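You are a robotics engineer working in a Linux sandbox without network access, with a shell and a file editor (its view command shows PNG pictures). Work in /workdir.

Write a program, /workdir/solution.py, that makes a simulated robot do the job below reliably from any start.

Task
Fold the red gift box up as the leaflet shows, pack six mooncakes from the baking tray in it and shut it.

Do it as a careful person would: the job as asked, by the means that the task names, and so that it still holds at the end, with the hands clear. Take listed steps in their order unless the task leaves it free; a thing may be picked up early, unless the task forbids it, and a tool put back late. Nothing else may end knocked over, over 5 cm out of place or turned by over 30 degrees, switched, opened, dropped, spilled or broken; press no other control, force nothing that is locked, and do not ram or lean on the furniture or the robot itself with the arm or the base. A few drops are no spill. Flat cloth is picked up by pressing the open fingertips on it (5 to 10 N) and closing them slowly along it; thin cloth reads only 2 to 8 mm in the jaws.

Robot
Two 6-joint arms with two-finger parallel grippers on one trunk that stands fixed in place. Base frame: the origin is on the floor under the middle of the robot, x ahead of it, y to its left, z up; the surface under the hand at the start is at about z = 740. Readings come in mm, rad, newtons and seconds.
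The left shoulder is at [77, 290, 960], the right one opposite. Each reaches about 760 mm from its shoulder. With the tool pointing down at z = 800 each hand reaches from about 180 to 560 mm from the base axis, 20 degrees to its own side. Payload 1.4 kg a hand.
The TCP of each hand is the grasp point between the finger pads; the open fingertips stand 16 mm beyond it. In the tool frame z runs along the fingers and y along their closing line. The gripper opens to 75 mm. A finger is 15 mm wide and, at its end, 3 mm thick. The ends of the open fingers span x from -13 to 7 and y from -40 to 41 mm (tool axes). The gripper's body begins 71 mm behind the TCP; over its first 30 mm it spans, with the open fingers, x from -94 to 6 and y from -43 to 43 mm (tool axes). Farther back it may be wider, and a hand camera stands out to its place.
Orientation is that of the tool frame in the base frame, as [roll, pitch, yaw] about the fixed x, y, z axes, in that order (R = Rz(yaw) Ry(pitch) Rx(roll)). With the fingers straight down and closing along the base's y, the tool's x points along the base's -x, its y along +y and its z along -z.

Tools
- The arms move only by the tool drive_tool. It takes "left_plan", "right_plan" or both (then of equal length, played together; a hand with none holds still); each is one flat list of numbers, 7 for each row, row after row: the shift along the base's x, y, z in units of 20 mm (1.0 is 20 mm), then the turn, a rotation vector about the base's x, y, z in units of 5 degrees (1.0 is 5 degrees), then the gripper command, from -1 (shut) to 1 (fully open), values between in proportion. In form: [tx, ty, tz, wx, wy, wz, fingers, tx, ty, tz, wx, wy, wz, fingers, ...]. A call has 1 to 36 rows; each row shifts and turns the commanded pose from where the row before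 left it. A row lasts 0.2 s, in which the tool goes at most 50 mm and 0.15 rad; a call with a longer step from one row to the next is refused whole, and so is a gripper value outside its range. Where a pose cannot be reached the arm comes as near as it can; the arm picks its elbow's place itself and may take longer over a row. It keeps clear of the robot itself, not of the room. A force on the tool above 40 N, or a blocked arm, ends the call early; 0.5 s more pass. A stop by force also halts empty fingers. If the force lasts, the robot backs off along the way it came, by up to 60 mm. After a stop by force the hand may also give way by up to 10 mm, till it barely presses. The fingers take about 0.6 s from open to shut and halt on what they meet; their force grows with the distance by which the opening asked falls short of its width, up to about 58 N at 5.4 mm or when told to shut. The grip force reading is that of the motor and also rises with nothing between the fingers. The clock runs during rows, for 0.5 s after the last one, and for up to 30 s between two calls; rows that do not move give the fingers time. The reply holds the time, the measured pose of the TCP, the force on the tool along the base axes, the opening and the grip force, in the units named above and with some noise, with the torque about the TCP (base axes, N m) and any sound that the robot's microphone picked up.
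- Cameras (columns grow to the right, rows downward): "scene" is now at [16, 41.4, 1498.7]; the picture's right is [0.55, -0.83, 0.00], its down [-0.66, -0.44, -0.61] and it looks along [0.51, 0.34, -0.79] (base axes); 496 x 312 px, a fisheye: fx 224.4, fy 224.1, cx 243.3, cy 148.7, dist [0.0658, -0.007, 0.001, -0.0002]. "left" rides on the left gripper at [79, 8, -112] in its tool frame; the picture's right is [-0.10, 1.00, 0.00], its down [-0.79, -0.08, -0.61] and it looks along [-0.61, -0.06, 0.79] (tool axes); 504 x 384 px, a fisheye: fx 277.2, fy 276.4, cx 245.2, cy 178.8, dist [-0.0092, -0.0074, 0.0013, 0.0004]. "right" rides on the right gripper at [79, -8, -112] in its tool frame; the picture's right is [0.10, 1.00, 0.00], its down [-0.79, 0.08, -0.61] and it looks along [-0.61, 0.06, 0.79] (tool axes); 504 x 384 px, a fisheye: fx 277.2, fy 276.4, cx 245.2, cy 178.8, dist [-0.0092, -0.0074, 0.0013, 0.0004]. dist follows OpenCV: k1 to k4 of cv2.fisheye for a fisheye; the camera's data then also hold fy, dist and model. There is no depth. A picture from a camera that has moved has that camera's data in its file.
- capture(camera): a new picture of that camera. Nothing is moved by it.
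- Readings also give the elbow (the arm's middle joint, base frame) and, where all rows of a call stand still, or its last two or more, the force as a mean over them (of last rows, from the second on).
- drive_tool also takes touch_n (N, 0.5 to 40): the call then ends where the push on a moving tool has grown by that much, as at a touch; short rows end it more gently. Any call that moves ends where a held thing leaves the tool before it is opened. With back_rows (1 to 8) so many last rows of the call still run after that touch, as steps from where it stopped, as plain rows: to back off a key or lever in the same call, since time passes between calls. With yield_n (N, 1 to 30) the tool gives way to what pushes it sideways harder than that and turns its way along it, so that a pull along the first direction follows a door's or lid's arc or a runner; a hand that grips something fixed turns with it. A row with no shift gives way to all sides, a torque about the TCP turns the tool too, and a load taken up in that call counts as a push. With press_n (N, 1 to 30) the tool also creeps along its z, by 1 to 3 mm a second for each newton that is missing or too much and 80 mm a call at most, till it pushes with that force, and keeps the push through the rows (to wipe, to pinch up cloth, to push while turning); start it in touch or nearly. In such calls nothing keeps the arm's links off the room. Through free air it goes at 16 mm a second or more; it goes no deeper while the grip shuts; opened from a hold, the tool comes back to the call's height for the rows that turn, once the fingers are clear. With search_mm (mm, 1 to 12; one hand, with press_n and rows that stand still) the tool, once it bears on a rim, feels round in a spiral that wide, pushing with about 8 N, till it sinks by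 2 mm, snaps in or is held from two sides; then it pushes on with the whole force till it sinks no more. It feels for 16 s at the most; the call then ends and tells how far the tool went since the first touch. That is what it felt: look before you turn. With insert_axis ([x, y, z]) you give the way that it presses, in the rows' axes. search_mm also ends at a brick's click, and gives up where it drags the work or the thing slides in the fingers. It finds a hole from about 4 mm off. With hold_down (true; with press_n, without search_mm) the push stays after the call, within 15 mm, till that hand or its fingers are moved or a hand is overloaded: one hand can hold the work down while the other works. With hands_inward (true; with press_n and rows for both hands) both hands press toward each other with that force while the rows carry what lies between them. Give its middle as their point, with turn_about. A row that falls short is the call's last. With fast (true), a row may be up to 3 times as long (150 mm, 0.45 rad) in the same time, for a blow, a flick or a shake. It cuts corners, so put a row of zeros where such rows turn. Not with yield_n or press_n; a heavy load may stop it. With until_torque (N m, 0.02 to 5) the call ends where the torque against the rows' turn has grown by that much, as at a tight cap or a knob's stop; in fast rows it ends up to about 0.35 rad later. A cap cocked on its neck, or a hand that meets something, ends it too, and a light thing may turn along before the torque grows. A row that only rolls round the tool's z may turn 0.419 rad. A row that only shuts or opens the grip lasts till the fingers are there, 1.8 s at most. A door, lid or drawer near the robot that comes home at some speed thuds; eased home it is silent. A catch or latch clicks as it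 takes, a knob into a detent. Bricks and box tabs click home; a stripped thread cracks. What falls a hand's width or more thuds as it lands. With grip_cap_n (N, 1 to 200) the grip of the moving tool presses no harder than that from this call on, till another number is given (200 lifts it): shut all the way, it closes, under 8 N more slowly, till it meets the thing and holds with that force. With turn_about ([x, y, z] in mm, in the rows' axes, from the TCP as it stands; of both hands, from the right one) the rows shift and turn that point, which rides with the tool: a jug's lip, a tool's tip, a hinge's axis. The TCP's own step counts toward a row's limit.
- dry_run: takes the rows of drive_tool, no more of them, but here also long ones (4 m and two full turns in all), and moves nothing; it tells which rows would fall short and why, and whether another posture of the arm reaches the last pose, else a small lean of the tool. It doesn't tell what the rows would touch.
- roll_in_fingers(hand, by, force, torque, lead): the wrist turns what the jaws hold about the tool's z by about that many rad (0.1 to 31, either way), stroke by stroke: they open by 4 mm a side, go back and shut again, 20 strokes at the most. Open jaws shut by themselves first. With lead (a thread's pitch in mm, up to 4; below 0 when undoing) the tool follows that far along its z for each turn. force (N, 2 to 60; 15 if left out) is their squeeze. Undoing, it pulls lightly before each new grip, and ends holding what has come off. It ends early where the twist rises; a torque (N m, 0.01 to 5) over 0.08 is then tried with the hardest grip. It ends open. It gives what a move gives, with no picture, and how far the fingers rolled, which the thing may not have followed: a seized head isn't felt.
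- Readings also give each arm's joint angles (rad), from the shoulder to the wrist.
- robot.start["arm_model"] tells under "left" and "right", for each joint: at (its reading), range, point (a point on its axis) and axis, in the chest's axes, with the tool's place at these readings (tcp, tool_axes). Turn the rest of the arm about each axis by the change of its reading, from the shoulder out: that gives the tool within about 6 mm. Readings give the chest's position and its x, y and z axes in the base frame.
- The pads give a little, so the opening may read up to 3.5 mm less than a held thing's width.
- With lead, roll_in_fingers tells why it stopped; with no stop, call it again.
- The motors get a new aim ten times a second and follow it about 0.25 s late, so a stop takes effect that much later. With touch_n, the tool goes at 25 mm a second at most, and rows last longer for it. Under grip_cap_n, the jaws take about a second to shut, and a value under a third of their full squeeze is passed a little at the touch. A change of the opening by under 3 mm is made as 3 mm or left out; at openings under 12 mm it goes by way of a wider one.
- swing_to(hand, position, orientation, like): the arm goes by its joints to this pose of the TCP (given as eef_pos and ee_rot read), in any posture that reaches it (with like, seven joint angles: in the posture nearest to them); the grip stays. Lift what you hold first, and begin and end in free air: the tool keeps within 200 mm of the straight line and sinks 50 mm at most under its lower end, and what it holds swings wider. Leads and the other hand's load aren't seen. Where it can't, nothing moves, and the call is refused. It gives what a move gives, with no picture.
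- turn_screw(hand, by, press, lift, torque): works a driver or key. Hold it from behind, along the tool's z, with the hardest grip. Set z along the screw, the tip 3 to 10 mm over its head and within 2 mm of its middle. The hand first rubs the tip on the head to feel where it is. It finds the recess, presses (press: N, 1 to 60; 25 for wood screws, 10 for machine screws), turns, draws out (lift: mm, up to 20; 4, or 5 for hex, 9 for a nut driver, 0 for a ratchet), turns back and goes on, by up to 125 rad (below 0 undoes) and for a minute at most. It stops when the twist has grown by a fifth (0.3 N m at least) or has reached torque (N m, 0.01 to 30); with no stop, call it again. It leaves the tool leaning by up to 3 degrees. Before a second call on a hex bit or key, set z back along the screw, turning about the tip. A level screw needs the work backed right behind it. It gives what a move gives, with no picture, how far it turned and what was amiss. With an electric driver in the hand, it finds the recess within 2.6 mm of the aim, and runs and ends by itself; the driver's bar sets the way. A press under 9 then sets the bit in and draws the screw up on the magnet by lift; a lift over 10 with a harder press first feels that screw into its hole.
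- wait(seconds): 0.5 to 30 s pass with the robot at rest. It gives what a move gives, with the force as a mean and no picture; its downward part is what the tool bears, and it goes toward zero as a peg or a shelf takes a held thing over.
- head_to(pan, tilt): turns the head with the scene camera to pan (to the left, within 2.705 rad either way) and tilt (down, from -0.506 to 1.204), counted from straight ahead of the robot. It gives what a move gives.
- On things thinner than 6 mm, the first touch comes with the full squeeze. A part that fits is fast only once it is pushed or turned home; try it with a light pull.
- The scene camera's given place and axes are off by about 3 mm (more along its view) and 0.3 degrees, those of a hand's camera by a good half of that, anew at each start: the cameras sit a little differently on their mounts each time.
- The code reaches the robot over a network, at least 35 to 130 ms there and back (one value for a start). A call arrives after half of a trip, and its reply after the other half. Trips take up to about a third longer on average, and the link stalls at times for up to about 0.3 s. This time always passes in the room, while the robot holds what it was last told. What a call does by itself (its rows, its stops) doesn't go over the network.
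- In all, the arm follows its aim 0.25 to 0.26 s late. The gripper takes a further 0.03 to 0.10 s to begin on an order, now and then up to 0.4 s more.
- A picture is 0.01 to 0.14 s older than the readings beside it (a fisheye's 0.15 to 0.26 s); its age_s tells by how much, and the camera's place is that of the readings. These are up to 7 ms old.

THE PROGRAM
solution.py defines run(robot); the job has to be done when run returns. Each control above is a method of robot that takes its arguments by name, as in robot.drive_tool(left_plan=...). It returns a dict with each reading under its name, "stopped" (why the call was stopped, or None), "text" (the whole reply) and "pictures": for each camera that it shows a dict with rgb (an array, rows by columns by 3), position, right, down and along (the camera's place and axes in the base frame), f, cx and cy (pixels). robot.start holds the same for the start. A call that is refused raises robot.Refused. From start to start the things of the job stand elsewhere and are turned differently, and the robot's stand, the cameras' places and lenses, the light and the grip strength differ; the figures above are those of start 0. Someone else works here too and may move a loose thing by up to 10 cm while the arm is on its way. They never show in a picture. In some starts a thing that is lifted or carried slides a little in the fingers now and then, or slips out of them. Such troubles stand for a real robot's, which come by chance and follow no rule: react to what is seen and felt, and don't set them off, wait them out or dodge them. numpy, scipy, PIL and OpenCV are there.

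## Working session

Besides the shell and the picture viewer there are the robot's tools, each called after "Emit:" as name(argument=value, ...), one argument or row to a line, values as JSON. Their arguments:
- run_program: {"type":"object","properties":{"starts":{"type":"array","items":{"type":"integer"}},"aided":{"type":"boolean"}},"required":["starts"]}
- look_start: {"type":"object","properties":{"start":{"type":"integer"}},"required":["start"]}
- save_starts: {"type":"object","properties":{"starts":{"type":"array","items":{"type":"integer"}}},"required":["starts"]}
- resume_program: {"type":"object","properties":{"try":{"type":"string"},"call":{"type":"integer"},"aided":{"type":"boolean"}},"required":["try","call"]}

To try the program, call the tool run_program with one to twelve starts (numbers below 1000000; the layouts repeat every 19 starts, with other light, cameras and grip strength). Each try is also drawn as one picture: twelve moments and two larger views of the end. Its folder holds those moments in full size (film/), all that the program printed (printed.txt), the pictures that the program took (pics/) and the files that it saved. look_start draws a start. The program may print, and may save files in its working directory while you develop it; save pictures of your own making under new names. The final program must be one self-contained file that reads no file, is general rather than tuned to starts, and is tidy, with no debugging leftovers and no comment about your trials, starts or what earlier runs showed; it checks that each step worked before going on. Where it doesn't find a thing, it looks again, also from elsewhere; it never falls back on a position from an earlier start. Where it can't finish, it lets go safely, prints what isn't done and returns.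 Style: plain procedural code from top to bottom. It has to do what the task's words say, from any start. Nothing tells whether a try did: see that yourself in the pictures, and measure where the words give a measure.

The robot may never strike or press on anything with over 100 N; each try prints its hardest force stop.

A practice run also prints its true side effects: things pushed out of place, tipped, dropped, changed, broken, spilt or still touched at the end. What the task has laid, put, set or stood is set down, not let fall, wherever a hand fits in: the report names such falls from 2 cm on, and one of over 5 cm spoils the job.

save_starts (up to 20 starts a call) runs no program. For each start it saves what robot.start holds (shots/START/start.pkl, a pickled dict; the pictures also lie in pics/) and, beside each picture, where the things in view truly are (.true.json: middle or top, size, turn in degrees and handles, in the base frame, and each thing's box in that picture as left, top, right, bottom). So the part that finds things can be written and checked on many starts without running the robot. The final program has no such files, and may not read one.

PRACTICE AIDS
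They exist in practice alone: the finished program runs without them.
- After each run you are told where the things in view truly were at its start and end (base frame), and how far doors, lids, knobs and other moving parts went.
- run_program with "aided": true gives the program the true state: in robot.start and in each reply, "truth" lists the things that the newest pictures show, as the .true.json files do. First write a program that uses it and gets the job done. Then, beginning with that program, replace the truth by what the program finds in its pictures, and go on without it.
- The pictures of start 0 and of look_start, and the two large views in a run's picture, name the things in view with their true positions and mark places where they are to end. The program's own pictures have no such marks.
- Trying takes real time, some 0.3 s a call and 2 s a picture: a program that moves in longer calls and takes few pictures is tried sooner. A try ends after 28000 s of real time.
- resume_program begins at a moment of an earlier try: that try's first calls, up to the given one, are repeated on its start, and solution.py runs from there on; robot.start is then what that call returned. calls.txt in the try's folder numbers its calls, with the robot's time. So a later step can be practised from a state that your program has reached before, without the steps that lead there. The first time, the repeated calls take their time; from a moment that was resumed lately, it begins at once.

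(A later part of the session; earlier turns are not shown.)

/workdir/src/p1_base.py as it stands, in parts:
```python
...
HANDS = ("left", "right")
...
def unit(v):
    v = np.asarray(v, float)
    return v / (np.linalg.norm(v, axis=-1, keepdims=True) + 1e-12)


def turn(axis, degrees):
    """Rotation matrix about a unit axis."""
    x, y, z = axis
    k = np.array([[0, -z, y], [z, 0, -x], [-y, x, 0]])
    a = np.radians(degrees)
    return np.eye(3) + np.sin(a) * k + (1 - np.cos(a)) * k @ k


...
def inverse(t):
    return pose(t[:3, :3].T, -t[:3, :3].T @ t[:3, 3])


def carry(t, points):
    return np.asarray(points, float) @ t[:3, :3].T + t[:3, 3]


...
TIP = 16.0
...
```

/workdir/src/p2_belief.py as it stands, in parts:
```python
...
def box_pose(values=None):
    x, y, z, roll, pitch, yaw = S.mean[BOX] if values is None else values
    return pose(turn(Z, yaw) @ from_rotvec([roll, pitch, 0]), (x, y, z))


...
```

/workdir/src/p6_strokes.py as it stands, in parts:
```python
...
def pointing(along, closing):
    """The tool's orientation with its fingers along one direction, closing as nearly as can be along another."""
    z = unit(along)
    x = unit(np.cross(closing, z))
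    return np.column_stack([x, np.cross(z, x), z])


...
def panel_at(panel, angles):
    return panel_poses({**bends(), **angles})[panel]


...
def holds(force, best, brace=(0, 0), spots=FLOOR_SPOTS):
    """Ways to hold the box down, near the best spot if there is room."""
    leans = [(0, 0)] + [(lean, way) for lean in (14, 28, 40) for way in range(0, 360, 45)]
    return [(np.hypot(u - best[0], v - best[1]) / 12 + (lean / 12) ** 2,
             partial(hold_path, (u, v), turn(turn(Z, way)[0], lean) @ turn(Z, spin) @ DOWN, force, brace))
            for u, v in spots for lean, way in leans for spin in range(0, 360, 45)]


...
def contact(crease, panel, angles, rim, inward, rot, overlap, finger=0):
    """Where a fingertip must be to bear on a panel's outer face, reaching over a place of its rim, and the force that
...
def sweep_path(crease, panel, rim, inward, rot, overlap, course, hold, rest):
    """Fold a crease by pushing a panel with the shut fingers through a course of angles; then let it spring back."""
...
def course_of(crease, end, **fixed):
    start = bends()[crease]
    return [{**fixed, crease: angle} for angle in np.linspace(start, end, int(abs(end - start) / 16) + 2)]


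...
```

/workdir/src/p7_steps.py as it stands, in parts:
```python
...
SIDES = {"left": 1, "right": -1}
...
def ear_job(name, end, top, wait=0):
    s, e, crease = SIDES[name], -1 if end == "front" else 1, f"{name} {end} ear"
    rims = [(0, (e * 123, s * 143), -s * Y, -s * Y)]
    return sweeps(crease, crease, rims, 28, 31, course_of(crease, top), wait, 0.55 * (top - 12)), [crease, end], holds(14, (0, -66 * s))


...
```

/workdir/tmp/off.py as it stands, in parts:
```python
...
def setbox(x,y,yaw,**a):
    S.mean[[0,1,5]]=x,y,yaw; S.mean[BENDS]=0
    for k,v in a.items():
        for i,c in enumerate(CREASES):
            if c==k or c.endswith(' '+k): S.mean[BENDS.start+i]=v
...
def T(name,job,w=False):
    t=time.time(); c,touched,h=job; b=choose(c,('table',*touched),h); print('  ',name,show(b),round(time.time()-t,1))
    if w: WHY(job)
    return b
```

```bash
cd /workdir; cat src/p5_plan.py src/p6_strokes.py
```

```text
# ---------------------------------------------------------------- planning

def hand_spheres():
    """The shut gripper as spheres in the tool frame: centre, radius, and the finger (1, -1, 0) each belongs to."""
    spheres = []
    for z, count in ((15, 2), (9, 2), (2, 3), (-5, 3), (-13, 3), (-23, 4), (-35, 4), (-50, 4)):
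        r = np.interp(z, (-50, -13, 15), (11, 3.5, 1))
        for x in np.linspace(np.interp(z, (-50, -13, 15), (-62, -28, -6)) + r, 6 - r, count):
            spheres += [(x, s * r, z, r, s) for s in (1, -1)]
    spheres += [(x, y, -78, 17, 0) for x in (-79, -56, -32, -9) for y in (-28, 0, 28)]
    spheres += [(x, y, z, 5, 0) for x in (-90, 2) for y in (-39, 39) for z in (-67, -90)]
    spheres += [(-44, 0, -125, 38, 0), (81, 0, -117, 28, 0), (45, 0, -122, 14, 0), (15, 0, -127, 12, 0)]
    spheres = np.array(spheres, float)
    return spheres[:, :3], spheres[:, 3], spheres[:, 4]


HAND_CENTRES, HAND_RADII, FINGER = hand_spheres()
RADII = np.r_[HAND_RADII, [45.0] * 14]
FINGER_ENDS = 34
ROOM_WANTED, ROOM_NEEDED = 14.0, 2.0


def block(place, size):
    """An obstacle: the inverse of its middle's pose, and half its size."""
    return inverse(place), np.array(size) / 2


BODY = [block(pose(place=(29, 0, 850)), (300, 900, 24)), block(pose(place=(0, 0, 1000)), (200, 160, 1400))]
PANEL_BLOCKS = [(pose(place=(*(p.outline.min(0) + p.outline.max(0)) / 2, CARD / 2)), (*np.ptp(p.outline, axis=0), CARD))
                for p in PANELS.values()]


def box_blocks(angles):
    """The panels as obstacles, with these creases changed from what is believed."""
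    key = tuple(np.round(shape_with(angles), 1))
    if key not in S.blocks:
        S.blocks[key] = [block(place @ middle, size) for place, (middle, size) in zip(placed_panels(key[:6], key[6:]), PANEL_BLOCKS)]
    return S.blocks[key]


def arm_spheres(hand, tools, gaps):
    """For each tool pose, the centres of the spheres that make up gripper and arm; the upper arm's come last."""
    arm = S.arm[hand]
    q = np.radians(joints_for(arm, tools))[:, :, None]
    local = HAND_CENTRES + np.multiply.outer(np.broadcast_to(gaps, len(tools)), FINGER / 2)[..., None] * Y
    gripper = local @ tools[:, :3, :3].transpose(0, 2, 1) + tools[:, None, :3, 3]
    out = np.cos(q[:, 0]) * X - arm.side * np.sin(q[:, 0]) * Y
    pitch = q[:, 1:4].sum(1)
    wrist = tools[:, :3, 3] - HAND * tools[:, :3, 2] - HAND_SIDE * tools[:, :3, 0]
    cuff = wrist - WRIST * (np.sin(pitch) * out + np.cos(pitch) * Z)
    shoulder = arm.base + SHOULDER * out
    elbow = shoulder + UPPER_ARM * (np.sin(q[:, 1]) * out + np.cos(q[:, 1]) * Z)
    crank = elbow + CRANK * (np.sin(q[:, 1] + q[:, 2]) * Z - np.cos(q[:, 1] + q[:, 2]) * out)
    links = [np.linspace(wrist, cuff, 3)[:2], np.linspace(cuff, crank, 6), np.linspace(elbow, shoulder, 6)]
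    return np.concatenate([gripper, np.concatenate(links).transpose(1, 0, 2)], 1)


def distances(centres, blocks):
    """From each sphere of an arm to each obstacle."""
    places, halves = (np.array(a) for a in zip(*blocks))
    local = np.einsum("mij,...j->...mi", places[:, :3, :3], centres) + places[:, :3, 3]
    return np.linalg.norm(np.maximum(np.abs(local) - halves, 0), axis=-1) - RADII[:, None]


def apart(first, second, radii=(RADII, RADII)):
    """The least distance between two sets of spheres."""
    square = (first ** 2).sum(-1)[..., None] + (second ** 2).sum(-1)[..., None, :] - 2 * first @ np.swapaxes(second, -1, -2)
    return (np.sqrt(np.maximum(square, 0)) - radii[0][:, None] - radii[1]).min()


def room_from_robot(centres):
    """How far an arm stays from the robot's body, and its gripper from its own upper arm."""
    count = len(HAND_RADII)
    return min(distances(centres, BODY)[:, :-3].min(), apart(centres[:, :count], centres[:, -6:], (HAND_RADII, RADII[-6:])))


def room_from_things(centres, angles, touched):
    """How far an arm stays from the table and all on it.  The fingers' ends are free to touch the named things."""
    names = ["table", *PANELS, *S.things]
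    blocks = [block(pose(place=(0, 0, TABLE - 500)), (4000, 4000, 1000)), *box_blocks(angles), *S.things.values()]
    gaps = distances(centres, blocks)
    near = [name in touched for name in names]
    gaps[..., :FINGER_ENDS, near] = np.inf
    gaps[..., :np.count_nonzero(FINGER), near] += 8
    return gaps.min()


def arm_now(hand):
    """An arm's spheres where it is, and where it is told to be."""
    return [arm_spheres(hand, tool[None], S.gap[hand]) for tool in (tool_pose(hand), S.aim[hand])]


def review(hand, path, touched):
    """Rate a path: its penalty for tight spots, and the arm's spheres along it, as they are and as they are aimed."""
    arm = S.arm[hand]
    q = joints_for(arm, np.array([p.tool for p in path]))
    spare = slack(arm, q).min()
    if spare < 5 or np.abs(np.diff(q, axis=0)).max() > 60:
        return None
    room, real = np.inf, []
    for last, point in zip(path[:1] + path, path):
        step = difference(point.tool, last.tool)
        shares = np.linspace(1, 0, int(np.linalg.norm(step * (1, 1, 1, 2, 2, 2)) / 16) + 1, endpoint=False)
        real.append(arm_spheres(hand, np.array([nudged(last.tool, t * step) for t in shares]), point.gap))
        room = min(room, room_from_things(real[-1], point.angles, touched))
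        if room < ROOM_NEEDED:
            return None
    real = np.concatenate(real)
    aims = np.array([aim_for(hand, joints, 0, p.push) for joints, p in zip(q, path)])
    aimed = arm_spheres(hand, aims, [p.gap for p in path])
    spare = min(spare, slack(arm, joints_for(arm, aims)).min() + 3.5)
    room = min(room, room_from_robot(real) - 5, room_from_robot(aimed) - 8)
    if spare < 5 or room < ROOM_NEEDED:
        return None
    return SimpleNamespace(penalty=1.5 * max(ROOM_WANTED - room, 0) + max(14 - spare, 0), spheres=(real, aimed), path=path)


def crowding(first, second):
    """The penalty for two arms coming close, each given as it is and as it is aimed."""
    room = min(apart(a, b) for a, b in zip(first, second))
    return np.inf if room < 10 else max(25 - room, 0)


def other(hand):
    return HANDS[1 - HANDS.index(hand)]


def choose(choices, touched, holds=None):
    """The best of the choices (cost, function that gives a path), for either hand.  With holds, choices of the same
    kind for the other hand, also the best hold that leaves room for it.  Returns cost, hand, stroke and hold."""
    S.blocks, best, held = {}, (np.inf, None, None, None), {}
    holds = holds and sorted(holds, key=lambda choice: choice[0])
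    resting = {hand: [arm_spheres(hand, RESTS[hand][None], 75)] * 2 for hand in HANDS}
    for cost, stroke in sorted(choices, key=lambda choice: choice[0]):
        if cost >= best[0] - 4:
            break
        path = stroke()
        for hand in HANDS:
            work = review(hand, path, touched)
            if work and not holds:
                best = min(best, (cost + work.penalty + crowding(work.spheres, resting[other(hand)]), hand, stroke, None), key=lambda b: b[0])
            for i, (hold_cost, hold) in enumerate(holds if work and holds else ()):
                total = cost + work.penalty + hold_cost
                if total >= best[0] - 2:
                    break
                if (hand, i) not in held:
                    held[hand, i] = review(other(hand), hold(), HELD)
                if held[hand, i] and total + held[hand, i].penalty < best[0]:
                    pressing = [spheres[-1:] for spheres in held[hand, i].spheres]
                    total += held[hand, i].penalty + crowding(work.spheres, pressing)
                    if total < best[0] and all(room_from_things(pressing[0], p.angles, HELD) > 4 for p in path):
                        best = (total, hand, stroke, hold)
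    return best


def route(hand, tool, gap):
    """Waypoints through free air from where the hand is to a pose: straight by the joints, or by a detour."""
    arm, neighbour = S.arm[hand], arm_now(other(hand))
    start, end = joints_for(arm, tool_pose(hand)), joints_for(arm, tool)

    def room(q):
        centres = arm_spheres(hand, np.array([chain(arm, joints)[0] for joints in q]), max(gap, S.gap[hand]))
        return min(room_from_things(centres, {}, ()), room_from_robot(centres), *(apart(centres, n) - 5 for n in neighbour))
    needed = min(25, room([start, end]) - 3)
    chance = np.random.default_rng(0)
    for spread in np.linspace(0, 40, 300):
        vias = np.linspace(start, end, 4) + spread * np.outer((0, 1, 1, 0), chance.normal(size=6) - 0.6 * np.eye(6)[1])
        q = np.vstack([np.linspace(a, b, int(np.abs((b - a) * (1, 1, 1, 0.5, 0.5, 0.4)).max() / 3) + 2)[1:] for a, b in zip(vias, vias[1:])])
        if slack(arm, q).min() > min(3, slack(arm, start) - 1) and room(q) > needed:
            return [step_to(chain(arm, joints)[0], gap, speed=220) for joints in q[::-1][::3][::-1]]
    raise Failed(f"the {hand} hand finds no free way")


def travel(hand, tool, gap):
    if not go(hand, *route(hand, tool, gap), step_to(tool, gap)):
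        raise Failed(f"the {hand} hand was stopped on its way")


def follow(hand, path):
    """Run along a path and do what its waypoints ask for on arrival.  Tells whether all of it was done."""
    first = 0
    for i, point in enumerate(path):
        if point.then or i == len(path) - 1:
            if not go(hand, *path[first:i + 1]) or (point.then and point.then(hand) is False):
                return False
            first = i + 1
    return True

# ---------------------------------------------------------------- strokes

RESTS = {"left": pose(turn(Z, 25) @ DOWN, (280, 410, 1000)), "right": pose(turn(Z, -5) @ DOWN, (300, -320, 1000))}
HELD = ("table", *PANELS)
STIFFNESS = 1.4      # N mm that it takes to fold 1 mm of crease
CREASE_LENGTHS = {"side": 147, "ear": 46, "front": 203, "top": 198, "inner": 198, "back": 203, "lid": 194, "flap": 184, "wing": 131}


def moment(crease):
    return STIFFNESS * CREASE_LENGTHS[crease.split()[-1]]


def pointing(along, closing):
    """The tool's orientation with its fingers along one direction, closing as nearly as can be along another."""
    z = unit(along)
    x = unit(np.cross(closing, z))
    return np.column_stack([x, np.cross(z, x), z])


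def on_box(rot, point, place, gap, push=(0, 0, 0), **more):
    """A waypoint given in the box frame: this point of the tool is to be at that place."""
    box = box_pose()
    return step_to(box @ pose(rot, place - rot @ point), gap, box[:3, :3] @ np.array(push, float), **more)


def backed_off(point, by, speed=140):
    """A waypoint in free air, shifted from another."""
    return step_to(shifted(point.tool, by), point.gap, speed=speed, angles=point.angles)


def lowest_corner(rot, y):
    """The point of a fingertip's edge, this far from the tool's middle, that is nearest to the table."""
    return np.array([-6 * np.clip(8 * rot[2, 0], -1, 1), y, TIP])


def with_children(crease):
    return [crease] + [name for child, p in PANELS.items() if p.parent == crease for name in with_children(child)]


def panel_at(panel, angles):
    return panel_poses({**bends(), **angles})[panel]


def lever(crease, angles, place):
    """How a place of the box moves as a crease bends, in mm for each rad."""
    frame = panel_at(crease, angles)
    return np.cross(frame[:3, :3] @ PANELS[crease].axis, place - carry(frame, PANELS[crease].pivot))


def hold_path(spot, rot, force, brace):
    """Press the box's floor onto the table with the shut fingers."""
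    def at(z, push=(0, 0, 0), **more):
        return on_box(rot, lowest_corner(rot, 0), np.r_[spot, z], 0, push, **more)
    return [at(100), at(12, speed=100), at(CARD, speed=30), at(CARD, -force * Z, speed=60), at(CARD, np.r_[brace, -force], speed=60)]


FLOOR_SPOTS = [(u, v) for u in (-42, 0, 42) for v in (-66, 0, 66)]


def holds(force, best, brace=(0, 0), spots=FLOOR_SPOTS):
    """Ways to hold the box down, near the best spot if there is room."""
    leans = [(0, 0)] + [(lean, way) for lean in (14, 28, 40) for way in range(0, 360, 45)]
    return [(np.hypot(u - best[0], v - best[1]) / 12 + (lean / 12) ** 2,
             partial(hold_path, (u, v), turn(turn(Z, way)[0], lean) @ turn(Z, spin) @ DOWN, force, brace))
            for u, v in spots for lean, way in leans for spin in range(0, 360, 45)]


def lift_path(crease, panel, rim, inward, rot, squeeze, top):
    """Start a crease: the pad of one finger slides along the table against a panel's cut edge and takes it up by
    friction.  If the panel does not hang on the crease, the whole blank tilts up about it."""
    gap, down, hinge = 34, -6 * Z, PANELS[crease]
    sense = 1 if panel in with_children(crease) else -1
    pad = lowest_corner(rot, -np.sign(rot[:, 1] @ inward) * gap / 2)
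    rim = carry(panel_at(panel, {}), np.r_[rim, 0]) * (1, 1, 0)
    pull = 1.4 * moment(crease) / np.linalg.norm(lever(crease, {}, rim))

    def at(place, push=(0, 0, 0), **more):
        return on_box(rot, pad, place, gap, push, **more)

    def raised(angle, share):
        bend = about(hinge.pivot, hinge.axis, sense * angle)
        changes = {crease: angle}
        if sense < 0:
            changes.update(zip("xyz", carry(box_pose() @ bend, np.zeros(3))), roll=-angle * hinge.axis[0])
        push = squeeze * (1 - 0.4 * angle / top) * bend[:3, 0:3] @ inward + share * pull * bend[:3, 2]
        return at(carry(bend, rim), push, speed=25 + 1.5 * angle, angles=changes)
    outside, rest = rim - 6 * inward, 0.5 * (top - 20)
    path = [at(outside + 70 * Z), at(outside + 9 * Z, speed=100), at(outside - Z, speed=25),
            at(outside, down, speed=40, then=partial(rests_on, level=0)),
            at(rim, down + 3 * inward, speed=25), at(rim, down + (squeeze + 1) * inward, speed=40)]
    path += [raised(angle, min(angle / 10, 1)) for angle in (0, 3, 8, 16, 26, 36, top)]
    path[-1].then = partial(keep_still, seconds=1)
    path += [raised(angle, 0) for angle in np.linspace(top, rest, 4)[1:]]
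    loose = backed_off(path[-1], -14 * box_pose()[:3, :3] @ inward, 40)
    return path + [loose, backed_off(loose, 60 * Z)]


def lifts(crease, rims, squeeze, top):
    """Ways to start a crease, at any of these places: cost, panel, place on its rim, and the direction onto it."""
    return [(cost + (pitch / 14) ** 2,
             partial(lift_path, crease, panel, rim, inward, turn(np.cross(inward, Z), 9) @ turn(inward, pitch) @ pointing(-Z, flip * inward), squeeze, top))
            for cost, panel, rim, inward in rims for pitch in range(-40, 41, 10) for flip in (1, -1)]


def contact(crease, panel, angles, rim, inward, rot, overlap, finger=0):
    """Where a fingertip must be to bear on a panel's outer face, reaching over a place of its rim, and the force that
    folds the crease from there.  A finger that stands steeper than the panel bears on the rim with its flank."""
    frame = panel_at(panel, angles)
    edge, normal, across, along = carry(frame, np.r_[rim, 0]), frame[:3, 2], frame[:3, :3] @ inward, rot[:, 2]
    way = along if along @ normal < 0 else across
    tip = edge + way * min(overlap, (edge[2] - 1.5) / max(-way[2], 0.01))
    press = unit(normal * max(along @ across, 0.05) + across * max(-along @ normal, 0))
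    used = FINGER * finger >= abs(finger) if finger else FINGER != 0
    points, radii = (HAND_CENTRES[used] - TIP * Z) @ rot.T + tip - edge, HAND_RADII[used]
    depths = [(points @ d + radii) / max(press @ d, 0.01) for d in (normal, across)]
    tip = tip - press * np.minimum(*depths).max()
    push = unit(press + 0.35 * normal)
    arm = lever(crease, angles, edge if along @ normal < 0 else tip) @ push
    return tip, push * min(moment(crease) / max(arm, 1), 9)


def sweep_path(crease, panel, rim, inward, rot, overlap, course, hold, rest):
    """Fold a crease by pushing a panel with the shut fingers through a course of angles; then let it spring back."""
    def at(angles, share=1, away=0, **more):
        tip, push = contact(crease, panel, angles, rim, inward, rot, overlap)
        tip = tip - away * unit(push * (1, 1, 0.2))
        return on_box(rot, TIP * Z, np.r_[tip[:2], max(tip[2], 1 + 6 * abs(rot[2, 0]))], 0, share * push, angles=angles, **more)
    first = at(course[0], 0, 12, speed=40)
    path = [backed_off(first, 80 * Z), backed_off(first, 10 * Z), first, at(course[0], 0.5, speed=40)]
    path += [at(angles, speed=70) for angles in course[1:-1]] + [at(course[-1], speed=70, then=partial(keep_still, seconds=hold))]
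    back = [angles for angles in course[::-1] if angles[crease] > rest + 10][1:]
    path += [at(angles, 0, speed=90) for angles in back] + [at({**course[-1], crease: rest}, 0, 12, speed=90)]
    return path + [backed_off(path[-1], 70 * Z)]


def keep_still(hand, seconds):
    if seconds:
        take_reply(S.robot.wait(seconds=seconds)); S.calls += 1; S.last = S.now; log('wait', tstr())


def sweeps(crease, panel, rims, lean, overlap, course, hold, rest):
    """Ways to push a panel over: the fingers lean in across the rim, with their flat side first if they can."""
    choices = []
    for cost, rim, inward, toward in rims:
        for pitch in range(-36, 37, 12):
            for spin in (0, 25, -25, 50, -50):
                for flip in (1, -1):
                    rot = turn(np.cross(toward, Z), lean) @ turn(toward, pitch) @ turn(Z, spin) @ pointing(-Z, flip * toward)
                    if rot[:, 0] @ toward > -0.2:
                        choices.append((cost + (pitch / 14) ** 2 + (spin / 16) ** 2, partial(sweep_path, crease, panel, rim, inward, rot, overlap, course, hold, rest)))
    return choices


def course_of(crease, end, **fixed):
    start = bends()[crease]
    return [{**fixed, crease: angle} for angle in np.linspace(start, end, int(abs(end - start) / 16) + 2)]


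def roll_path(creases, panel, rim, inward, rot, course, grip, hold, rest):
    """Fold a panel right over.  The leading finger pushes it round; from half way on the other finger backs the
    panel that it hangs on, and in the end the two squeeze the fold."""
    base = PANELS[creases[0]].parent
    back = panel_at(base, course[-1])
    face, normal = carry(back, PANELS[creases[0]].pivot * (1, 1, 0)), back[:3, 2]
    finger = np.sign(rot[:, 1] @ normal)

    def at(angles, share=1, away=0, **more):
        fold = sum(angles.get(c, 0) for c in creases)
        crease = creases[-1] if angles.get(creases[-1], 0) > 0 else creases[0] if fold > 0 else course_crease
        tip, push = contact(crease, panel, angles, rim, inward, rot, 11, finger)
        tip = tip - away * unit(push)
        gap = np.interp(fold, (15, 75), (14, 62)) if fold < 91 else min((tip - face) @ normal + np.interp(fold, (90, 125), (22, 0)), 62)
        push = push - (fold > 91) * (push @ normal) * normal
        return on_box(rot, np.array([0, finger * gap / 2, TIP]), tip, gap, share * push, angles=angles, **more)
    course_crease = base if base in course[0] else "back"
    first = at(course[0], 0, 14, speed=60)
    path = [backed_off(first, -60 * first.tool[:3, 2]), first] + [at(angles, speed=60) for angles in course[:-1]]
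    last = at(course[-1], 0, speed=40, then=partial(squeeze, force=grip, seconds=hold))
    freed = step_to(shifted(last.tool, 14 * finger * last.tool[:3, 1]), last.gap + 44, angles=rest, speed=70)
    return path + [last, freed, backed_off(freed, -75 * freed.tool[:3, 2])]


def squeeze(hand, force, seconds):
    """Shut the fingers with this force where the hand is."""
    send({hand: [(S.aim[hand], 0)] * 7}, grip_cap_n=force)
    keep_still(hand, seconds)


def twist_path(v, rot, leaning, top, rest):
    """Start the flap's fold: one finger hooks the lid upright, both pinch the flap and turn it while the lid leans back."""
    finger = np.sign(rot[0, 1])

    def hooking(angles, share=1, away=0):
        tip, push = contact("back", "flap", angles, (311, v), -X, rot, 22, finger)
        return on_box(rot, np.array([0, finger * 25, TIP]), tip + away * X, 50, share * push, speed=70, angles=angles)
    upright = {"back": 88, "flap": 0}
    grasp = inverse(panel_at("flap", upright))[:3, :3] @ rot

    def pinching(angles, gap, back=0, **more):
        frame = panel_at("flap", angles)
        return on_box(frame[:3, :3] @ grasp, (TIP + back) * Z, carry(frame, (283, v, CARD / 2)), gap, angles=angles, **more)
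    course = course_of("back", 88)
    first = hooking(course[0], 0, 18)
    path = [backed_off(first, 55 * Z), first] + [hooking(angles) for angles in course]
    path.append(pinching(upright, 12, speed=50, then=partial(squeeze, force=15, seconds=0)))
    path += [pinching({"back": 88 + t * (leaning - 88), "flap": t * top}, 0, speed=90) for t in np.linspace(0.15, 1, 7)]
    path[-1].then = partial(keep_still, seconds=4)
    eased = {"back": bends()["back"], "flap": rest}
    return path + [pinching(eased, 0, speed=90), pinching(eased, 44), pinching(eased, 44, 70)]


def shift_path(wall, spot, rot, target):
    """Slide the box to another pose (x, y, yaw), pinching a standing wall at this spot; rot is the tool's in the wall's frame."""
    grasp = panel_at(wall, {}) @ pose(rot, np.r_[spot, CARD / 2] - TIP * rot[:, 2])

    def at(share, gap, back=0, **more):
        changes = {name: S.mean[SHAPE.index(name)] * (1 - share) + share * value for name, value in zip(("x", "y", "yaw"), target)}
        return step_to(box_pose(shape_with(changes)[BOX]) @ grasp @ pose(place=-back * Z), gap, angles=changes, **more)
    path = [at(0, 44, 90), at(0, 44, speed=70, then=partial(squeeze, force=15, seconds=0))]
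    return path + [at(share, 0, speed=60) for share in (0.25, 0.5, 0.75, 1)] + [at(1, 44), at(1, 44, 80)]
```

```bash
cd /workdir; cat src/p7_steps.py src/dev.py src/xc.py src/x9.py src/build.sh; cat tmp/off.py; cat tmp/t2.py; cat last.sh sum.sh
```

```text
# ---------------------------------------------------------------- the steps of the job

def go_to_rest(hand):
    travel(hand, RESTS[hand], 75)


def carry_out(choices, touched, hold_choices=None):
    """Plan a stroke, hold the box with the other hand if it takes that, make the stroke and take both hands away."""
    cost, hand, stroke, hold = choose(choices, ("table", *touched), hold_choices)
    log('PLAN', show((cost, hand, stroke, hold)))
    if hand is None:
        raise Failed("no pose of the hands fits")
    if hold:
        travel(other(hand), hold()[0].tool, 0)
        look(other(hand))
        follow(other(hand), hold())
    travel(hand, stroke()[0].tool, stroke()[0].gap)
    look(hand)
    path = stroke()
    done = follow(hand, path)
    if not done:
        raise Failed("stopped")
    if hold:
        go(other(hand), *hold()[2::-1])
    for name, value in path[-1].angles.items():
        if name in CREASES or not hold:
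            expect(name, value, 8)
    box_may_have_moved(3)
    cheat()
    look(hand)
    for each in (hand, other(hand))[:1 + bool(hold)]:
        go_to_rest(each)
    look("scene")
    cheat()


SIDES = {"left": 1, "right": -1}


def side_lift_job(name):
    s, far = SIDES[name], other(name) + " side"
    rims = [(abs(u) / 20, far, (u, -s * 151.2), s * Y) for u in (0, -45, 45)]
    return lifts(name + " side", rims, 7 if bends()[far] < 3 else 3, 45), list(PANELS), holds(18, (0, 126 * s), (0, -2 * s), [(u, 126 * s) for u in (0, -35, 35)])


def side_sweep_job(name):
    s, crease = SIDES[name], name + " side"
    rims = [(abs(u) / 20, (u, s * 151.2), -s * Y, -s * Y) for u in (0, -45, 45)]
    return sweeps(crease, crease, rims, 30, 14, course_of(crease, 137), 10, 80), with_children(crease), holds(20, (0, -66 * s), (0, 2 * s))


def ear_job(name, end, top, wait=0):
    s, e, crease = SIDES[name], -1 if end == "front" else 1, f"{name} {end} ear"
    rims = [(0, (e * 123, s * 143), -s * Y, -s * Y)]
    return sweeps(crease, crease, rims, 28, 31, course_of(crease, top), wait, 0.55 * (top - 12)), [crease, end], holds(14, (0, -66 * s))


def front_lift_job():
    rims = [(0, "inner", (-170, s * 96.8), -s * Y) for s in (1, -1)] + [(0, "inner", (-179, v), X) for v in (-85, 0, 85)]
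    return lifts("front", rims, 12, 45), with_children("front"), holds(22, (42, 0))


def front_sweep_job():
    rims = [(0, (-179, v), X, X) for v in (-85, 0, 85)] + [(2, (-165, s * 97), -s * Y, -s * Y) for s in (1, -1)]
    return sweeps("front", "inner", rims, 30, 14, course_of("front", 90), 3, 50), with_children("front"), holds(18, (42, 0))


def front_roll_job():
    course = course_of("front", 90) + [{"front": 90, "top": min(b, 90), "inner": max(b - 90, 0)} for b in range(15, 166, 15)]
    choices = [(abs(v) / 30 + (pitch / 14) ** 2 + (lean / 6) ** 2,
                partial(roll_path, ("top", "inner"), "inner", (-179, v), X, turn(Y, -lean) @ turn(X, pitch) @ pointing(-Z, flip * X), course, 30, 0, {"front": 90, "top": 90, "inner": 90}))
               for v in (0, -28, 28) for pitch in range(-36, 37, 12) for lean in (0, 8, -8) for flip in (1, -1)]
    return choices, [*with_children("front"), "left front ear", "right front ear", "floor"], holds(15, (42, 0))


def back_lift_job():
    rims = [(0, name + " wing", (u, s * 138.6), -s * Y) for name, s in SIDES.items() for u in (186, 215)]
    return lifts("back", rims, 8, 40), with_children("back"), holds(18, (0, 0))


def back_sweep_job():
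    rims = [(0, (u, s * 138.6), -s * Y, -s * Y) for s in (1, -1) for u in (190, 220)]
    choices = [c for rim in rims for c in sweeps("back", ("left" if rim[1][1] > 0 else "right") + " wing", [rim], 50, 20, course_of("back", 90), 5, 50)]
    return choices, with_children("back"), holds(18, (0, 0))


def wing_job(name, s):
    crease = name + " wing"
    course = course_of("back", 90) + [{"back": 90, crease: a} for a in range(15, 166, 15)]
    choices = [(((pitch - 25) / 15) ** 2 + (lean / 7) ** 2,
                partial(roll_path, (crease,), crease, (180, s * 138.6), -s * Y, turn(Z, lean) @ pointing(turn(X, s * pitch) @ (-s * Y), flip * X), course, 12, 10, {"back": 55, crease: 95}))
               for pitch in range(0, 61, 10) for lean in (0, 8, -8, 16, -16) for flip in (1, -1)]
    return choices, with_children("back"), holds(18, (-42, -66 * s))


def flap_twist_job():
    choices = [(abs(v) / 40 + (pitch / 15) ** 2 + abs(leaning - 60) / 10,
                partial(twist_path, v, turn(X, pitch) @ pointing(-Z, flip * X), leaning, 105, 58))
               for v in (0, -55, 55) for pitch in range(-45, 46, 15) for flip in (1, -1) for leaning in (45, 60, 75)]
    return choices, with_children("back"), holds(15, (-42, 0))


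def flap_roll_job():
    start = bends()["flap"]
    course = course_of("back", 90, flap=start) + [{"back": 90, "flap": a} for a in np.linspace(start, 165, 8)[1:]]
    choices = [(abs(v) / 40 + (pitch / 15) ** 2 + (lean / 7) ** 2,
                partial(roll_path, ("flap",), "flap", (311, v), -X, turn(Y, lean) @ turn(X, pitch) @ pointing(-Z, flip * X), course, 12, 10, {"back": 55, "flap": 100}))
               for v in (0, -45, 45) for pitch in range(-45, 46, 15) for lean in (0, -8, -16) for flip in (1, -1)]
    return choices, with_children("back"), holds(15, (-42, 0))


def shift_job(target):
    locked = bends()["inner"] > 80
    walls = [("front", (-98, v), X) for v in (0, -60, 60)] if locked else [(n + " side", (u, s * 122), -s * Y) for n, s in (("left", 1), ("right", -1)) for u in (0, -40, 40) if bends()[n + " side"] > 50]
    choices = [((pitch / 18) ** 2, partial(shift_path, wall, spot, turn(Z, pitch) @ pointing(inward, flip * Z), target))
               for wall, spot, inward in walls for pitch in range(-45, 46, 15) for flip in (1, -1)]
    return choices, list(PANELS), None

# ---------------------------------------------------------------- development only
import pickle, os
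np.set_printoptions(precision=1, suppress=True, linewidth=220)
LOG = open('log.txt', 'w')
TRUE_NAMES = {'front wall': 'front', 'wall top': 'top', 'inner wall': 'inner', 'back wall': 'back', 'lid': 'lid', 'left lid wing': 'left wing', 'right lid wing': 'right wing'}
def log(*a):
    print(*a, file=LOG, flush=True)
def truth(reply=None):
    out = {}
    for t in (reply or S.last).get('truth', []):
        n = t['name']
        if n == 'red gift box': out['box'] = (*t['centre'], t['yaw'] + 90, t['tilt'])
        elif n.startswith('red gift box ') and 'now' in t:
            n = n[13:]; n = TRUE_NAMES.get(n, n)
            out[n if n in CREASES else 'flap'] = t['now']
    return out
def short(n): return ''.join(w[0] for w in n.split()) if ' ' in n else n
def tstr():
    t = truth()
    return ' '.join(f"{short(k)}={np.round(v).astype(int)}" for k, v in t.items() if k == 'box' or abs(v) >= 0.5)
S.calls = 0; S.shots = 0
def trace(kind, a, b):
    if kind == 'drive':
        S.calls += 1; S.last = a; B = inverse(box_pose())
        for h in b:
            tip = carry(B @ tool_pose(h), TIP * Z); g = S.goal[h]
            e = tip - carry(B @ g.tool, TIP * Z) if g else 0
            log(f"#{S.calls} t={a['time']:.0f} {h[0]} tip", tip, 'e', e, 'F', B[:3, :3] @ a[h + '_contact_force'], 'gap', a[h + '_finger_gap'], a[h + '_grip_force'], a['stopped'] or '', '|', tstr(), [l for l in a['text'].split('\n') if 'sound' in l or 'heard' in l or 'short' in l or 'click' in l] or '')
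    elif kind == 'picture':
        S.calls += 1; S.last = a
    elif kind == 'fit':
        fit, view = a, b; S.shots += 1
        im = cv2.resize(view.rgb[:, :, ::-1], None, fx=2, fy=2, interpolation=cv2.INTER_CUBIC)
        cs, _ = cv2.findContours(view.hidden.astype(np.uint8), cv2.RETR_LIST, cv2.CHAIN_APPROX_NONE)
        cv2.drawContours(im, [c * 2 for c in cs], -1, (200, 100, 0), 1)
        if fit is not None:
            for p, ok in zip(fit.pixels, fit.agree): cv2.circle(im, tuple(np.round(2 * p + .5).astype(int)), 1, (0, 255, 0) if ok else (0, 255, 255), -1)
            log(f"#{S.calls} look {view.name} n={len(fit.agree)} ok={fit.agree.mean():.2f} chi={fit.surprise:.0f} box", (S.mean[BOX] + fit.y[6:12])[[0, 1, 5]], 'cam', fit.y[:6], ' '.join(f'{short(k)}={v:.0f}' for k, v in zip(CREASES, S.mean[BENDS] + fit.y[12:]) if abs(v) > 1), '|', tstr())
        cv2.putText(im, f'#{S.calls}', (5, 25), 0, .8, (0, 255, 255), 2)
        cv2.imwrite(f'v{S.calls:03d}_{view.name}.jpg', im)
def save_state(name):
    pickle.dump({k: v for k, v in vars(S).items() if k != 'robot'}, open(f'state_{name}.pkl', 'wb')); log('STATE', name, 'after call', S.calls)
def load_state(robot, path):
    vars(S).update(pickle.load(open(path, 'rb'))); S.robot = robot

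def show(best):
    c,h,st,ho=best
    if h is None: return 'NONE'
    d=lambda r: f"z{np.round(r[:,2],1)}x{np.round(r[:,0],1)}"
    rot=[a for a in st.args if isinstance(a,np.ndarray) and a.shape==(3,3)][0]
    rim=[a for a in st.args if isinstance(a,tuple) and len(a)==2 and not isinstance(a[0],str)]
    return f"{c:4.0f} {st.func.__name__[:-5]} {h[0]} {rim[0] if rim else ''} {d(rot)}" + (f" hold {ho.args[0]} {d(ho.args[1])}" if ho else '')
def cheat():
    t = truth()
    for k, v in t.items():
        if k != 'box' and abs(bends()[k] - v) > 3: log('  cheat', k, round(bends()[k]), v); expect(k, v, 2)
def things_from_truth(reply):
    n = 0
    for t in reply.get('truth', []):
        if t['name'] in ('baking tray', 'mooncake'):
            n += 1; S.things[t['name'] + str(n)] = block(pose(turn(Z, t['yaw']), t['centre']), t['size'])
def hand_rot(hand, place, lean, spin=0, roll=0):
    d = np.asarray(place)[:2] - S.arm[hand].points[0][:2]
    return turn(Z, np.degrees(np.arctan2(d[1], d[0]))) @ turn(Y, -lean) @ turn(X, roll) @ turn(Z, spin) @ DOWN
def calibrate(robot):
    begin(robot); things_from_truth(robot.start)
    move({h: [step_to(RESTS[h], 75, speed=200)] for h in HANDS})
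    take_reply(robot.head_to(pan=0.35, tilt=1.1)); S.calls += 1
    view = take_picture('scene'); log('search', search_box(view), S.mean[BOX])
    fit = fit_box(view); trace('fit', fit, view); accept(fit)
    for hand, views in [('left', [(0, 0, 130, 5, 0, 0), (-30, 20, 80, 15, 45, 10), (0, 0, 60, 15, -35, -15)]), ('right', [(-30, -60, 130, 25, 0, 0), (-30, -50, 80, 35, -50, 10), (-30, -50, 60, 30, 30, -15)])]:
        for u, v, z, lean, spin, roll in views:
            p = carry(box_pose(), (u, v, z))
            travel(hand, pose(hand_rot(hand, p, lean, spin, roll), p), 75)
            look(hand)
        go_to_rest(hand)
    look('scene')
def peek(cam='scene'):
    S.last = S.robot.capture(camera=cam); S.calls += 1; log('peek', tstr())
def do(name, job):
    log('=====', name)
    carry_out(*job); save_state(name)
def guarded(f):
    def run(robot):
        import traceback
        try: f(robot)
        except Exception: log(traceback.format_exc()[-900:]); peek()
    return run
_follow = follow
def follow(hand, path):
    if not getattr(S, 'stepwise', 0) or len(path) == 5: return _follow(hand, path)
    return all(_follow(hand, [p]) for p in path)
def spring(hand):
    """force from the joints' deflection, box frame, with friction taken off in the sense last moved"""
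    arm, q = S.arm[hand], read_joints(hand)
    tool, points, axes = chain(arm, q)
    J = np.cross(axes, carry(tool, TIP * Z) - points) / 1000
    d = joints_for(arm, S.aim[hand]) - q
    f = np.linalg.lstsq(J * GIVE[:, None] / LAG[:, None], (d - LAG * S.sense[hand]) / LAG, rcond=None)[0]
    return box_pose()[:3, :3].T @ f
STEPS = [('ll', lambda: side_lift_job('left')), ('rl', lambda: side_lift_job('right')), ('ls', lambda: side_sweep_job('left')), ('rs', lambda: side_sweep_job('right')),
         ('lfe', lambda: ear_job('left', 'front', 150)), ('lbe', lambda: ear_job('left', 'back', 160, 5)), ('rfe', lambda: ear_job('right', 'front', 150)), ('rbe', lambda: ear_job('right', 'back', 160, 5)),
         ('fl', front_lift_job), ('fs', front_sweep_job), ('fr', front_roll_job),
         ('shift', lambda: shift_job((330, 110, 10))), ('bl', back_lift_job), ('bs', back_sweep_job), ('ft', flap_twist_job), ('fq', flap_roll_job),
         ('wl', lambda: wing_job('left', 1)), ('wr', lambda: wing_job('right', -1))]
def steps(robot, state, first, last):
    load_state(robot, '/workdir/runs/' + state + '.pkl')
    names = [n for n, _ in STEPS]
    for name, job in STEPS[names.index(first):names.index(last) + 1]:
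        do(name, job())
        t = truth()
        if name in ('ll', 'rl', 'fl', 'bl') and t.get({'ll': 'left side', 'rl': 'right side', 'fl': 'front', 'bl': 'back'}[name], 9) < 4: raise Failed('lift')
@guarded
def run(robot):
    steps(robot, '035_start2/state_cal', 'll', 'fr')
#!/bin/bash
cd /workdir/src; cat p1_base.py p2_belief.py p3_move.py p4_vision.py $( ls p[5-8]_*.py 2>/dev/null ) dev.py "$@" > ../solution.py; python3 -m py_compile ../solution.py
import sys, os, time, pickle
os.chdir('/workdir/tmp')
exec(open('/workdir/solution.py').read())
class Fake:
    start = pickle.load(open('/workdir/shots/3/start.pkl','rb'))
begin(Fake)
def setbox(x,y,yaw,**a):
    S.mean[[0,1,5]]=x,y,yaw; S.mean[BENDS]=0
    for k,v in a.items():
        for i,c in enumerate(CREASES):
            if c==k or c.endswith(' '+k): S.mean[BENDS.start+i]=v
from collections import Counter
def why(hand, path, touched):
    arm=S.arm[hand]; q=joints_for(arm,np.array([p.tool for p in path]))
    low = np.maximum(arm.range[:, 0], (-180, -180, 25, -180, 10, -180)); high = np.minimum(arm.range[:, 1], (180, 180, 180, 180, 170, 180))
    m=np.stack([q-low,high-q])
    if m.min()<5:
        i=np.unravel_index(m.argmin(),m.shape); return f"J{i[2]+1}{'-+'[i[0]]}", m.min()-5
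    names=["table",*PANELS,*S.things]; worst=(99,)
    for k,p in enumerate(path):
        c=arm_spheres(hand,p.tool[None],p.gap)
        blocks=[block(pose(place=(0, 0, TABLE - 500)), (4000, 4000, 1000)), *box_blocks(p.angles), *S.things.values()]
        g=distances(c,blocks)[0]; near=[n in touched for n in names]; g[:FINGER_ENDS,near]=np.inf; g[:50,near]+=8
        i=np.unravel_index(g.argmin(),g.shape); part='tip' if i[0]<34 else 'fing' if i[0]<50 else 'body' if i[0]<71 else 'cam' if i[0]<74 else 'link'
        worst=min(worst,(g.min(),f'{names[i[1]]}/{part}@{k}'))
        a=aim_for(hand,q[k],0,p.push); ca=arm_spheres(hand,a[None],p.gap)
        worst=min(worst,(distances(c,BODY)[:,:-3].min()-5,f'plate@{k}'),(distances(ca,BODY)[:,:-3].min()-8,f'plateaim@{k}'),(room_from_robot(c)-4.9,'self'),(room_from_robot(ca)-7.9,'selfaim'))
        if slack(arm,joints_for(arm,a))<1.5: return 'aimslack',0
    return ('ok ' if worst[0]>=2 else '')+worst[1], worst[0]
def WHY(job):
    S.blocks={}
    for h in HANDS:
        c=Counter(); best={}
        for cost,st in job[0]:
            r,v=why(h,st(),('table',*job[1])); c[r]+=1; best[r]=max(best.get(r,-999),v)
        print('     ',h,[(k,n,round(best[k])) for k,n in c.most_common(9)])
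def T(name,job,w=False):
    t=time.time(); c,touched,h=job; b=choose(c,('table',*touched),h); print('  ',name,show(b),round(time.time()-t,1))
    if w: WHY(job)
    return b
exec(open('/workdir/tmp/off.py').read())
for p in [(438,181,18)]:
    setbox(*p,side=80)
    for n,e in (('left','front'),('right','back')): T(n+e,ear_job(n,e,155),1)
    job=ear_job('left','back',155); st=choose(job[0],('table',*job[1]),job[2])[2]
    B=inverse(box_pose())
    for w in st(): print(carry(B@w.tool,TIP*Z), B[:3,:3]@w.push, {k:round(v) for k,v in w.angles.items()})
#!/bin/bash
cd /workdir/runs; d=$(ls -d */ | tail -1); echo $d; cat ${d}log.txt ${d}printed.txt 2>/dev/null | sed 's/ gap \([0-9.]*\) \([0-9.]*\)/ g\1,\2/; s/box=\[\([^]]*\)\]/\1/; s/  */ /g' | cut -c1-${1:-230}
#!/bin/bash
cd /workdir; d=${2:-$(ls -d runs/* | tail -1)}; echo $d; grep -E "PLAN|STATE|cheat|look scene|Error|Failed|stop|blocked|force|line " $d/log.txt | sed 's/box=\[\([^]]*\)\]/\1/; s/ cam \[[^]]*\]//; s/  */ /g; s/\[ /[/g; s/\. / /g' | cut -c1-230 | tail -${1:-70}
```

```bash
cd /workdir/src; python3 - <<'E'
s=open('p6_strokes.py').read()
s=s.replace('''def sweep_path(crease, panel, rim, inward, rot, overlap, course, hold, rest):
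    """Fold a crease by pushing a panel with the shut fingers through a course of angles; then let it spring back."""
    def at(angles, share=1, away=0, **more):
        tip, push = contact(crease, panel, angles, rim, inward, rot, overlap)
''','''def sweep_path(crease, panel, rim, inward, upright, overlap, course, hold, rest, lean=0):
    """Fold a crease by pushing a panel with the shut fingers through a course of angles; then let it spring back.
    With a lean, the fingers keep pointing at the panel by that much as it swings round."""
    def at(angles, share=1, away=0, **more):
        rot = turn(unit(np.cross(panel_at(panel, angles)[:3, 2], Z)), lean) @ upright if lean else upright
        tip, push = contact(crease, panel, angles, rim, inward, rot, overlap)
''')
open('p6_strokes.py','w').write(s)
s=open('p7_steps.py').read()
a=s.index('def ear_job'); b=s.index('def front_lift_job')
s=s[:a]+'''def ear_job(name, end, top, wait=0):
    s, e, crease = SIDES[name], -1 if end == "front" else 1, f"{name} {end} ear"
    choices = [((pitch / 14) ** 2 + ((roll - 8) / 8) ** 2 + (spin / 25) ** 2 + (18 - lean) / 3,
                partial(sweep_path, crease, crease, (e * 123, s * 143), -s * Y, turn(Y, pitch) @ turn(X, -s * roll) @ turn(Z, spin) @ pointing(-Z, e * Y),
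                        31, course_of(crease, top), wait, 0.55 * (top - 12), lean))
               for pitch in range(-36, 25, 12) for roll in (0, 8, 18) for spin in range(-50, 51, 25) for lean in (18, 9)]
    return choices, [crease, end], holds(14, (0, -66 * s))


'''+s[b:]
open('p7_steps.py','w').write(s)
E
./build.sh xc.py x9.py; cd ../tmp; cat > t2.py <<'E'
exec(open('/workdir/tmp/off.py').read())
for p in [(438,181,18),(400,120,20),(370,100,10)]:
    setbox(*p,side=80); print(p)
    for n in HANDS:
        for e in ('front','back'): b=T(n+e,ear_job(n,e,155),0); 
B=inverse(box_pose())
for w in b[2](): print(carry(B@w.tool,TIP*Z), (B@w.tool)[:3,2]*10,(B@w.tool)[:3,0]*10, B[:3,:3]@w.push, {k:round(v) for k,v in w.angles.items()})
E
python3 t2.py
```

```text
(438, 181, 18)
   leftfront   23 sweep l (-123, 143) z[ 0.  0. -1.]x[0.6 0.8 0. ] hold (0, -66) z[ 0.3  0.3 -0.9]x[-0.6 -0.6 -0.5] 4.1
   leftback   11 sweep l (123, 143) z[ 0.2 -0.3 -0.9]x[-1.   0.  -0.2] hold (0, -66) z[ 0.2  0.2 -1. ]x[ 0.7 -0.7 -0. ] 2.4
   rightfront   12 sweep r (-123, -143) z[ 0.2  0.1 -1. ]x[ 0.7 -0.8  0. ] hold (0, 66) z[ 0.  0. -1.]x[-0.7  0.7  0. ] 5.8
   rightback   47 sweep l (123, -143) z[ 0.6  0.  -0.8]x[-0.7 -0.4 -0.5] hold (-42, 66) z[ 0.6  0.  -0.8]x[-0.5  0.7 -0.5] 6.8
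(400, 120, 20)
   leftfront   19 sweep l (-123, 143) z[-0.4 -0.1 -0.9]x[ 0.5  0.8 -0.4] hold (0, -66) z[ 0.2  0.2 -1. ]x[-1.   0.  -0.2] 5.5
   leftback    9 sweep l (123, 143) z[ 0.2 -0.1 -1. ]x[-1.   0.  -0.2] hold (0, -66) z[ 0.2  0.2 -1. ]x[-1.   0.  -0.2] 2.1
   rightfront   17 sweep r (-123, -143) z[ 0.   0.1 -1. ]x[ 0.6 -0.8 -0.1] hold (0, 66) z[ 0.  0. -1.]x[-0.7  0.7  0. ] 8.2
   rightback   23 sweep r (123, -143) z[ 0.6  0.1 -0.8]x[-0.6  0.8 -0.3] hold (0, 66) z[ 0.2 -0.2 -1. ]x[-1.  -0.  -0.2] 7.1
(370, 100, 10)
   leftfront NONE 3.0
   leftback   11 sweep l (123, 143) z[ 0.2 -0.1 -1. ]x[-1.   0.  -0.2] hold (0, -66) z[ 0.  0. -1.]x[-1.  0.  0.] 2.8
   rightfront   19 sweep r (-123, -143) z[-0.4  0.1 -0.9]x[ 0.5 -0.8 -0.4] hold (0, 66) z[ 0.2 -0.2 -1. ]x[-1.  -0.  -0.2] 5.3
   rightback   13 sweep r (123, -143) z[ 0.4  0.1 -0.9]x[-0.9  0.4 -0.3] hold (0, 66) z[ 0.  0. -1.]x[-1.  0.  0.] 2.6
[ 123.  -120.8   90.4] [ 4.   2.8 -8.7] [-8.5  4.6 -2.5] [0. 0. 0.] {'right back ear': 0}
[ 123.  -120.8   20.4] [ 4.   2.8 -8.7] [-8.5  4.6 -2.5] [0. 0. 0.] {'right back ear': 0}
[ 123.  -120.8   10.4] [ 4.   2.8 -8.7] [-8.5  4.6 -2.5] [0. 0. 0.] {'right back ear': 0}
[ 123.  -108.9   10.9] [ 4.   2.8 -8.7] [-8.5  4.6 -2.5] [0.  0.6 0.1] {'right back ear': 0}
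[123.6 -98.7  12.7] [ 3.6  2.8 -8.9] [-8.6  4.6 -2.1] [-0.3  1.2  0.2] {'right back ear': 16}
[130.7 -83.   18. ] [ 3.3  2.6 -9.1] [-8.7  4.5 -1.9] [-0.7  1.1  0.1] {'right back ear': 31}
[122.7 -71.6  20.1] [ 3.   2.4 -9.2] [-8.8  4.4 -1.7] [-0.9  0.9 -0. ] {'right back ear': 46}
[111.6 -62.7  21.6] [ 2.7  2.1 -9.4] [-8.9  4.4 -1.6] [-1.1  0.6 -0.1] {'right back ear': 62}
[ 99.4 -57.5  22.6] [ 2.6  1.7 -9.5] [-8.9  4.3 -1.7] [-1.3  0.3 -0.2] {'right back ear': 78}
[ 86.8 -55.6  23.1] [ 2.6  1.3 -9.6] [-8.9  4.2 -1.8] [-1.3 -0.  -0.3] {'right back ear': 93}
[ 73.9 -57.   22.9] [ 2.6  0.9 -9.6] [-8.9  4.1 -2. ] [-1.2 -0.4 -0.3] {'right back ear': 108}
[ 61.6 -61.7  22. ] [ 2.8  0.6 -9.6] [-8.9  3.9 -2.4] [-1.1 -0.7 -0.3] {'right back ear': 124}
[ 50.8 -69.5  20.4] [ 3.1  0.3 -9.5] [-8.8  3.8 -2.7] [-0.8 -1.  -0.3] {'right back ear': 140}
[ 42.5 -80.   18.3] [ 3.4  0.1 -9.4] [-8.7  3.7 -3.1] [-0.5 -1.2 -0.2] {'right back ear': 155}
[ 50.8 -69.5  20.4] [ 3.1  0.3 -9.5] [-8.8  3.8 -2.7] [0. 0. 0.] {'right back ear': 140}
[ 61.6 -61.7  22. ] [ 2.8  0.6 -9.6] [-8.9  3.9 -2.4] [0. 0. 0.] {'right back ear': 124}
[ 73.9 -57.   22.9] [ 2.6  0.9 -9.6] [-8.9  4.1 -2. ] [0. 0. 0.] {'right back ear': 108}
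[ 86.8 -55.6  23.1] [ 2.6  1.3 -9.6] [-8.9  4.2 -1.8] [0. 0. 0.] {'right back ear': 93}
[110.2 -60.   23. ] [ 2.6  1.7 -9.5] [-8.9  4.3 -1.7] [0. 0. 0.] {'right back ear': 79}
[110.2 -60.   93. ] [ 2.6  1.7 -9.5] [-8.9  4.3 -1.7] [0. 0. 0.] {'right back ear': 79}
```

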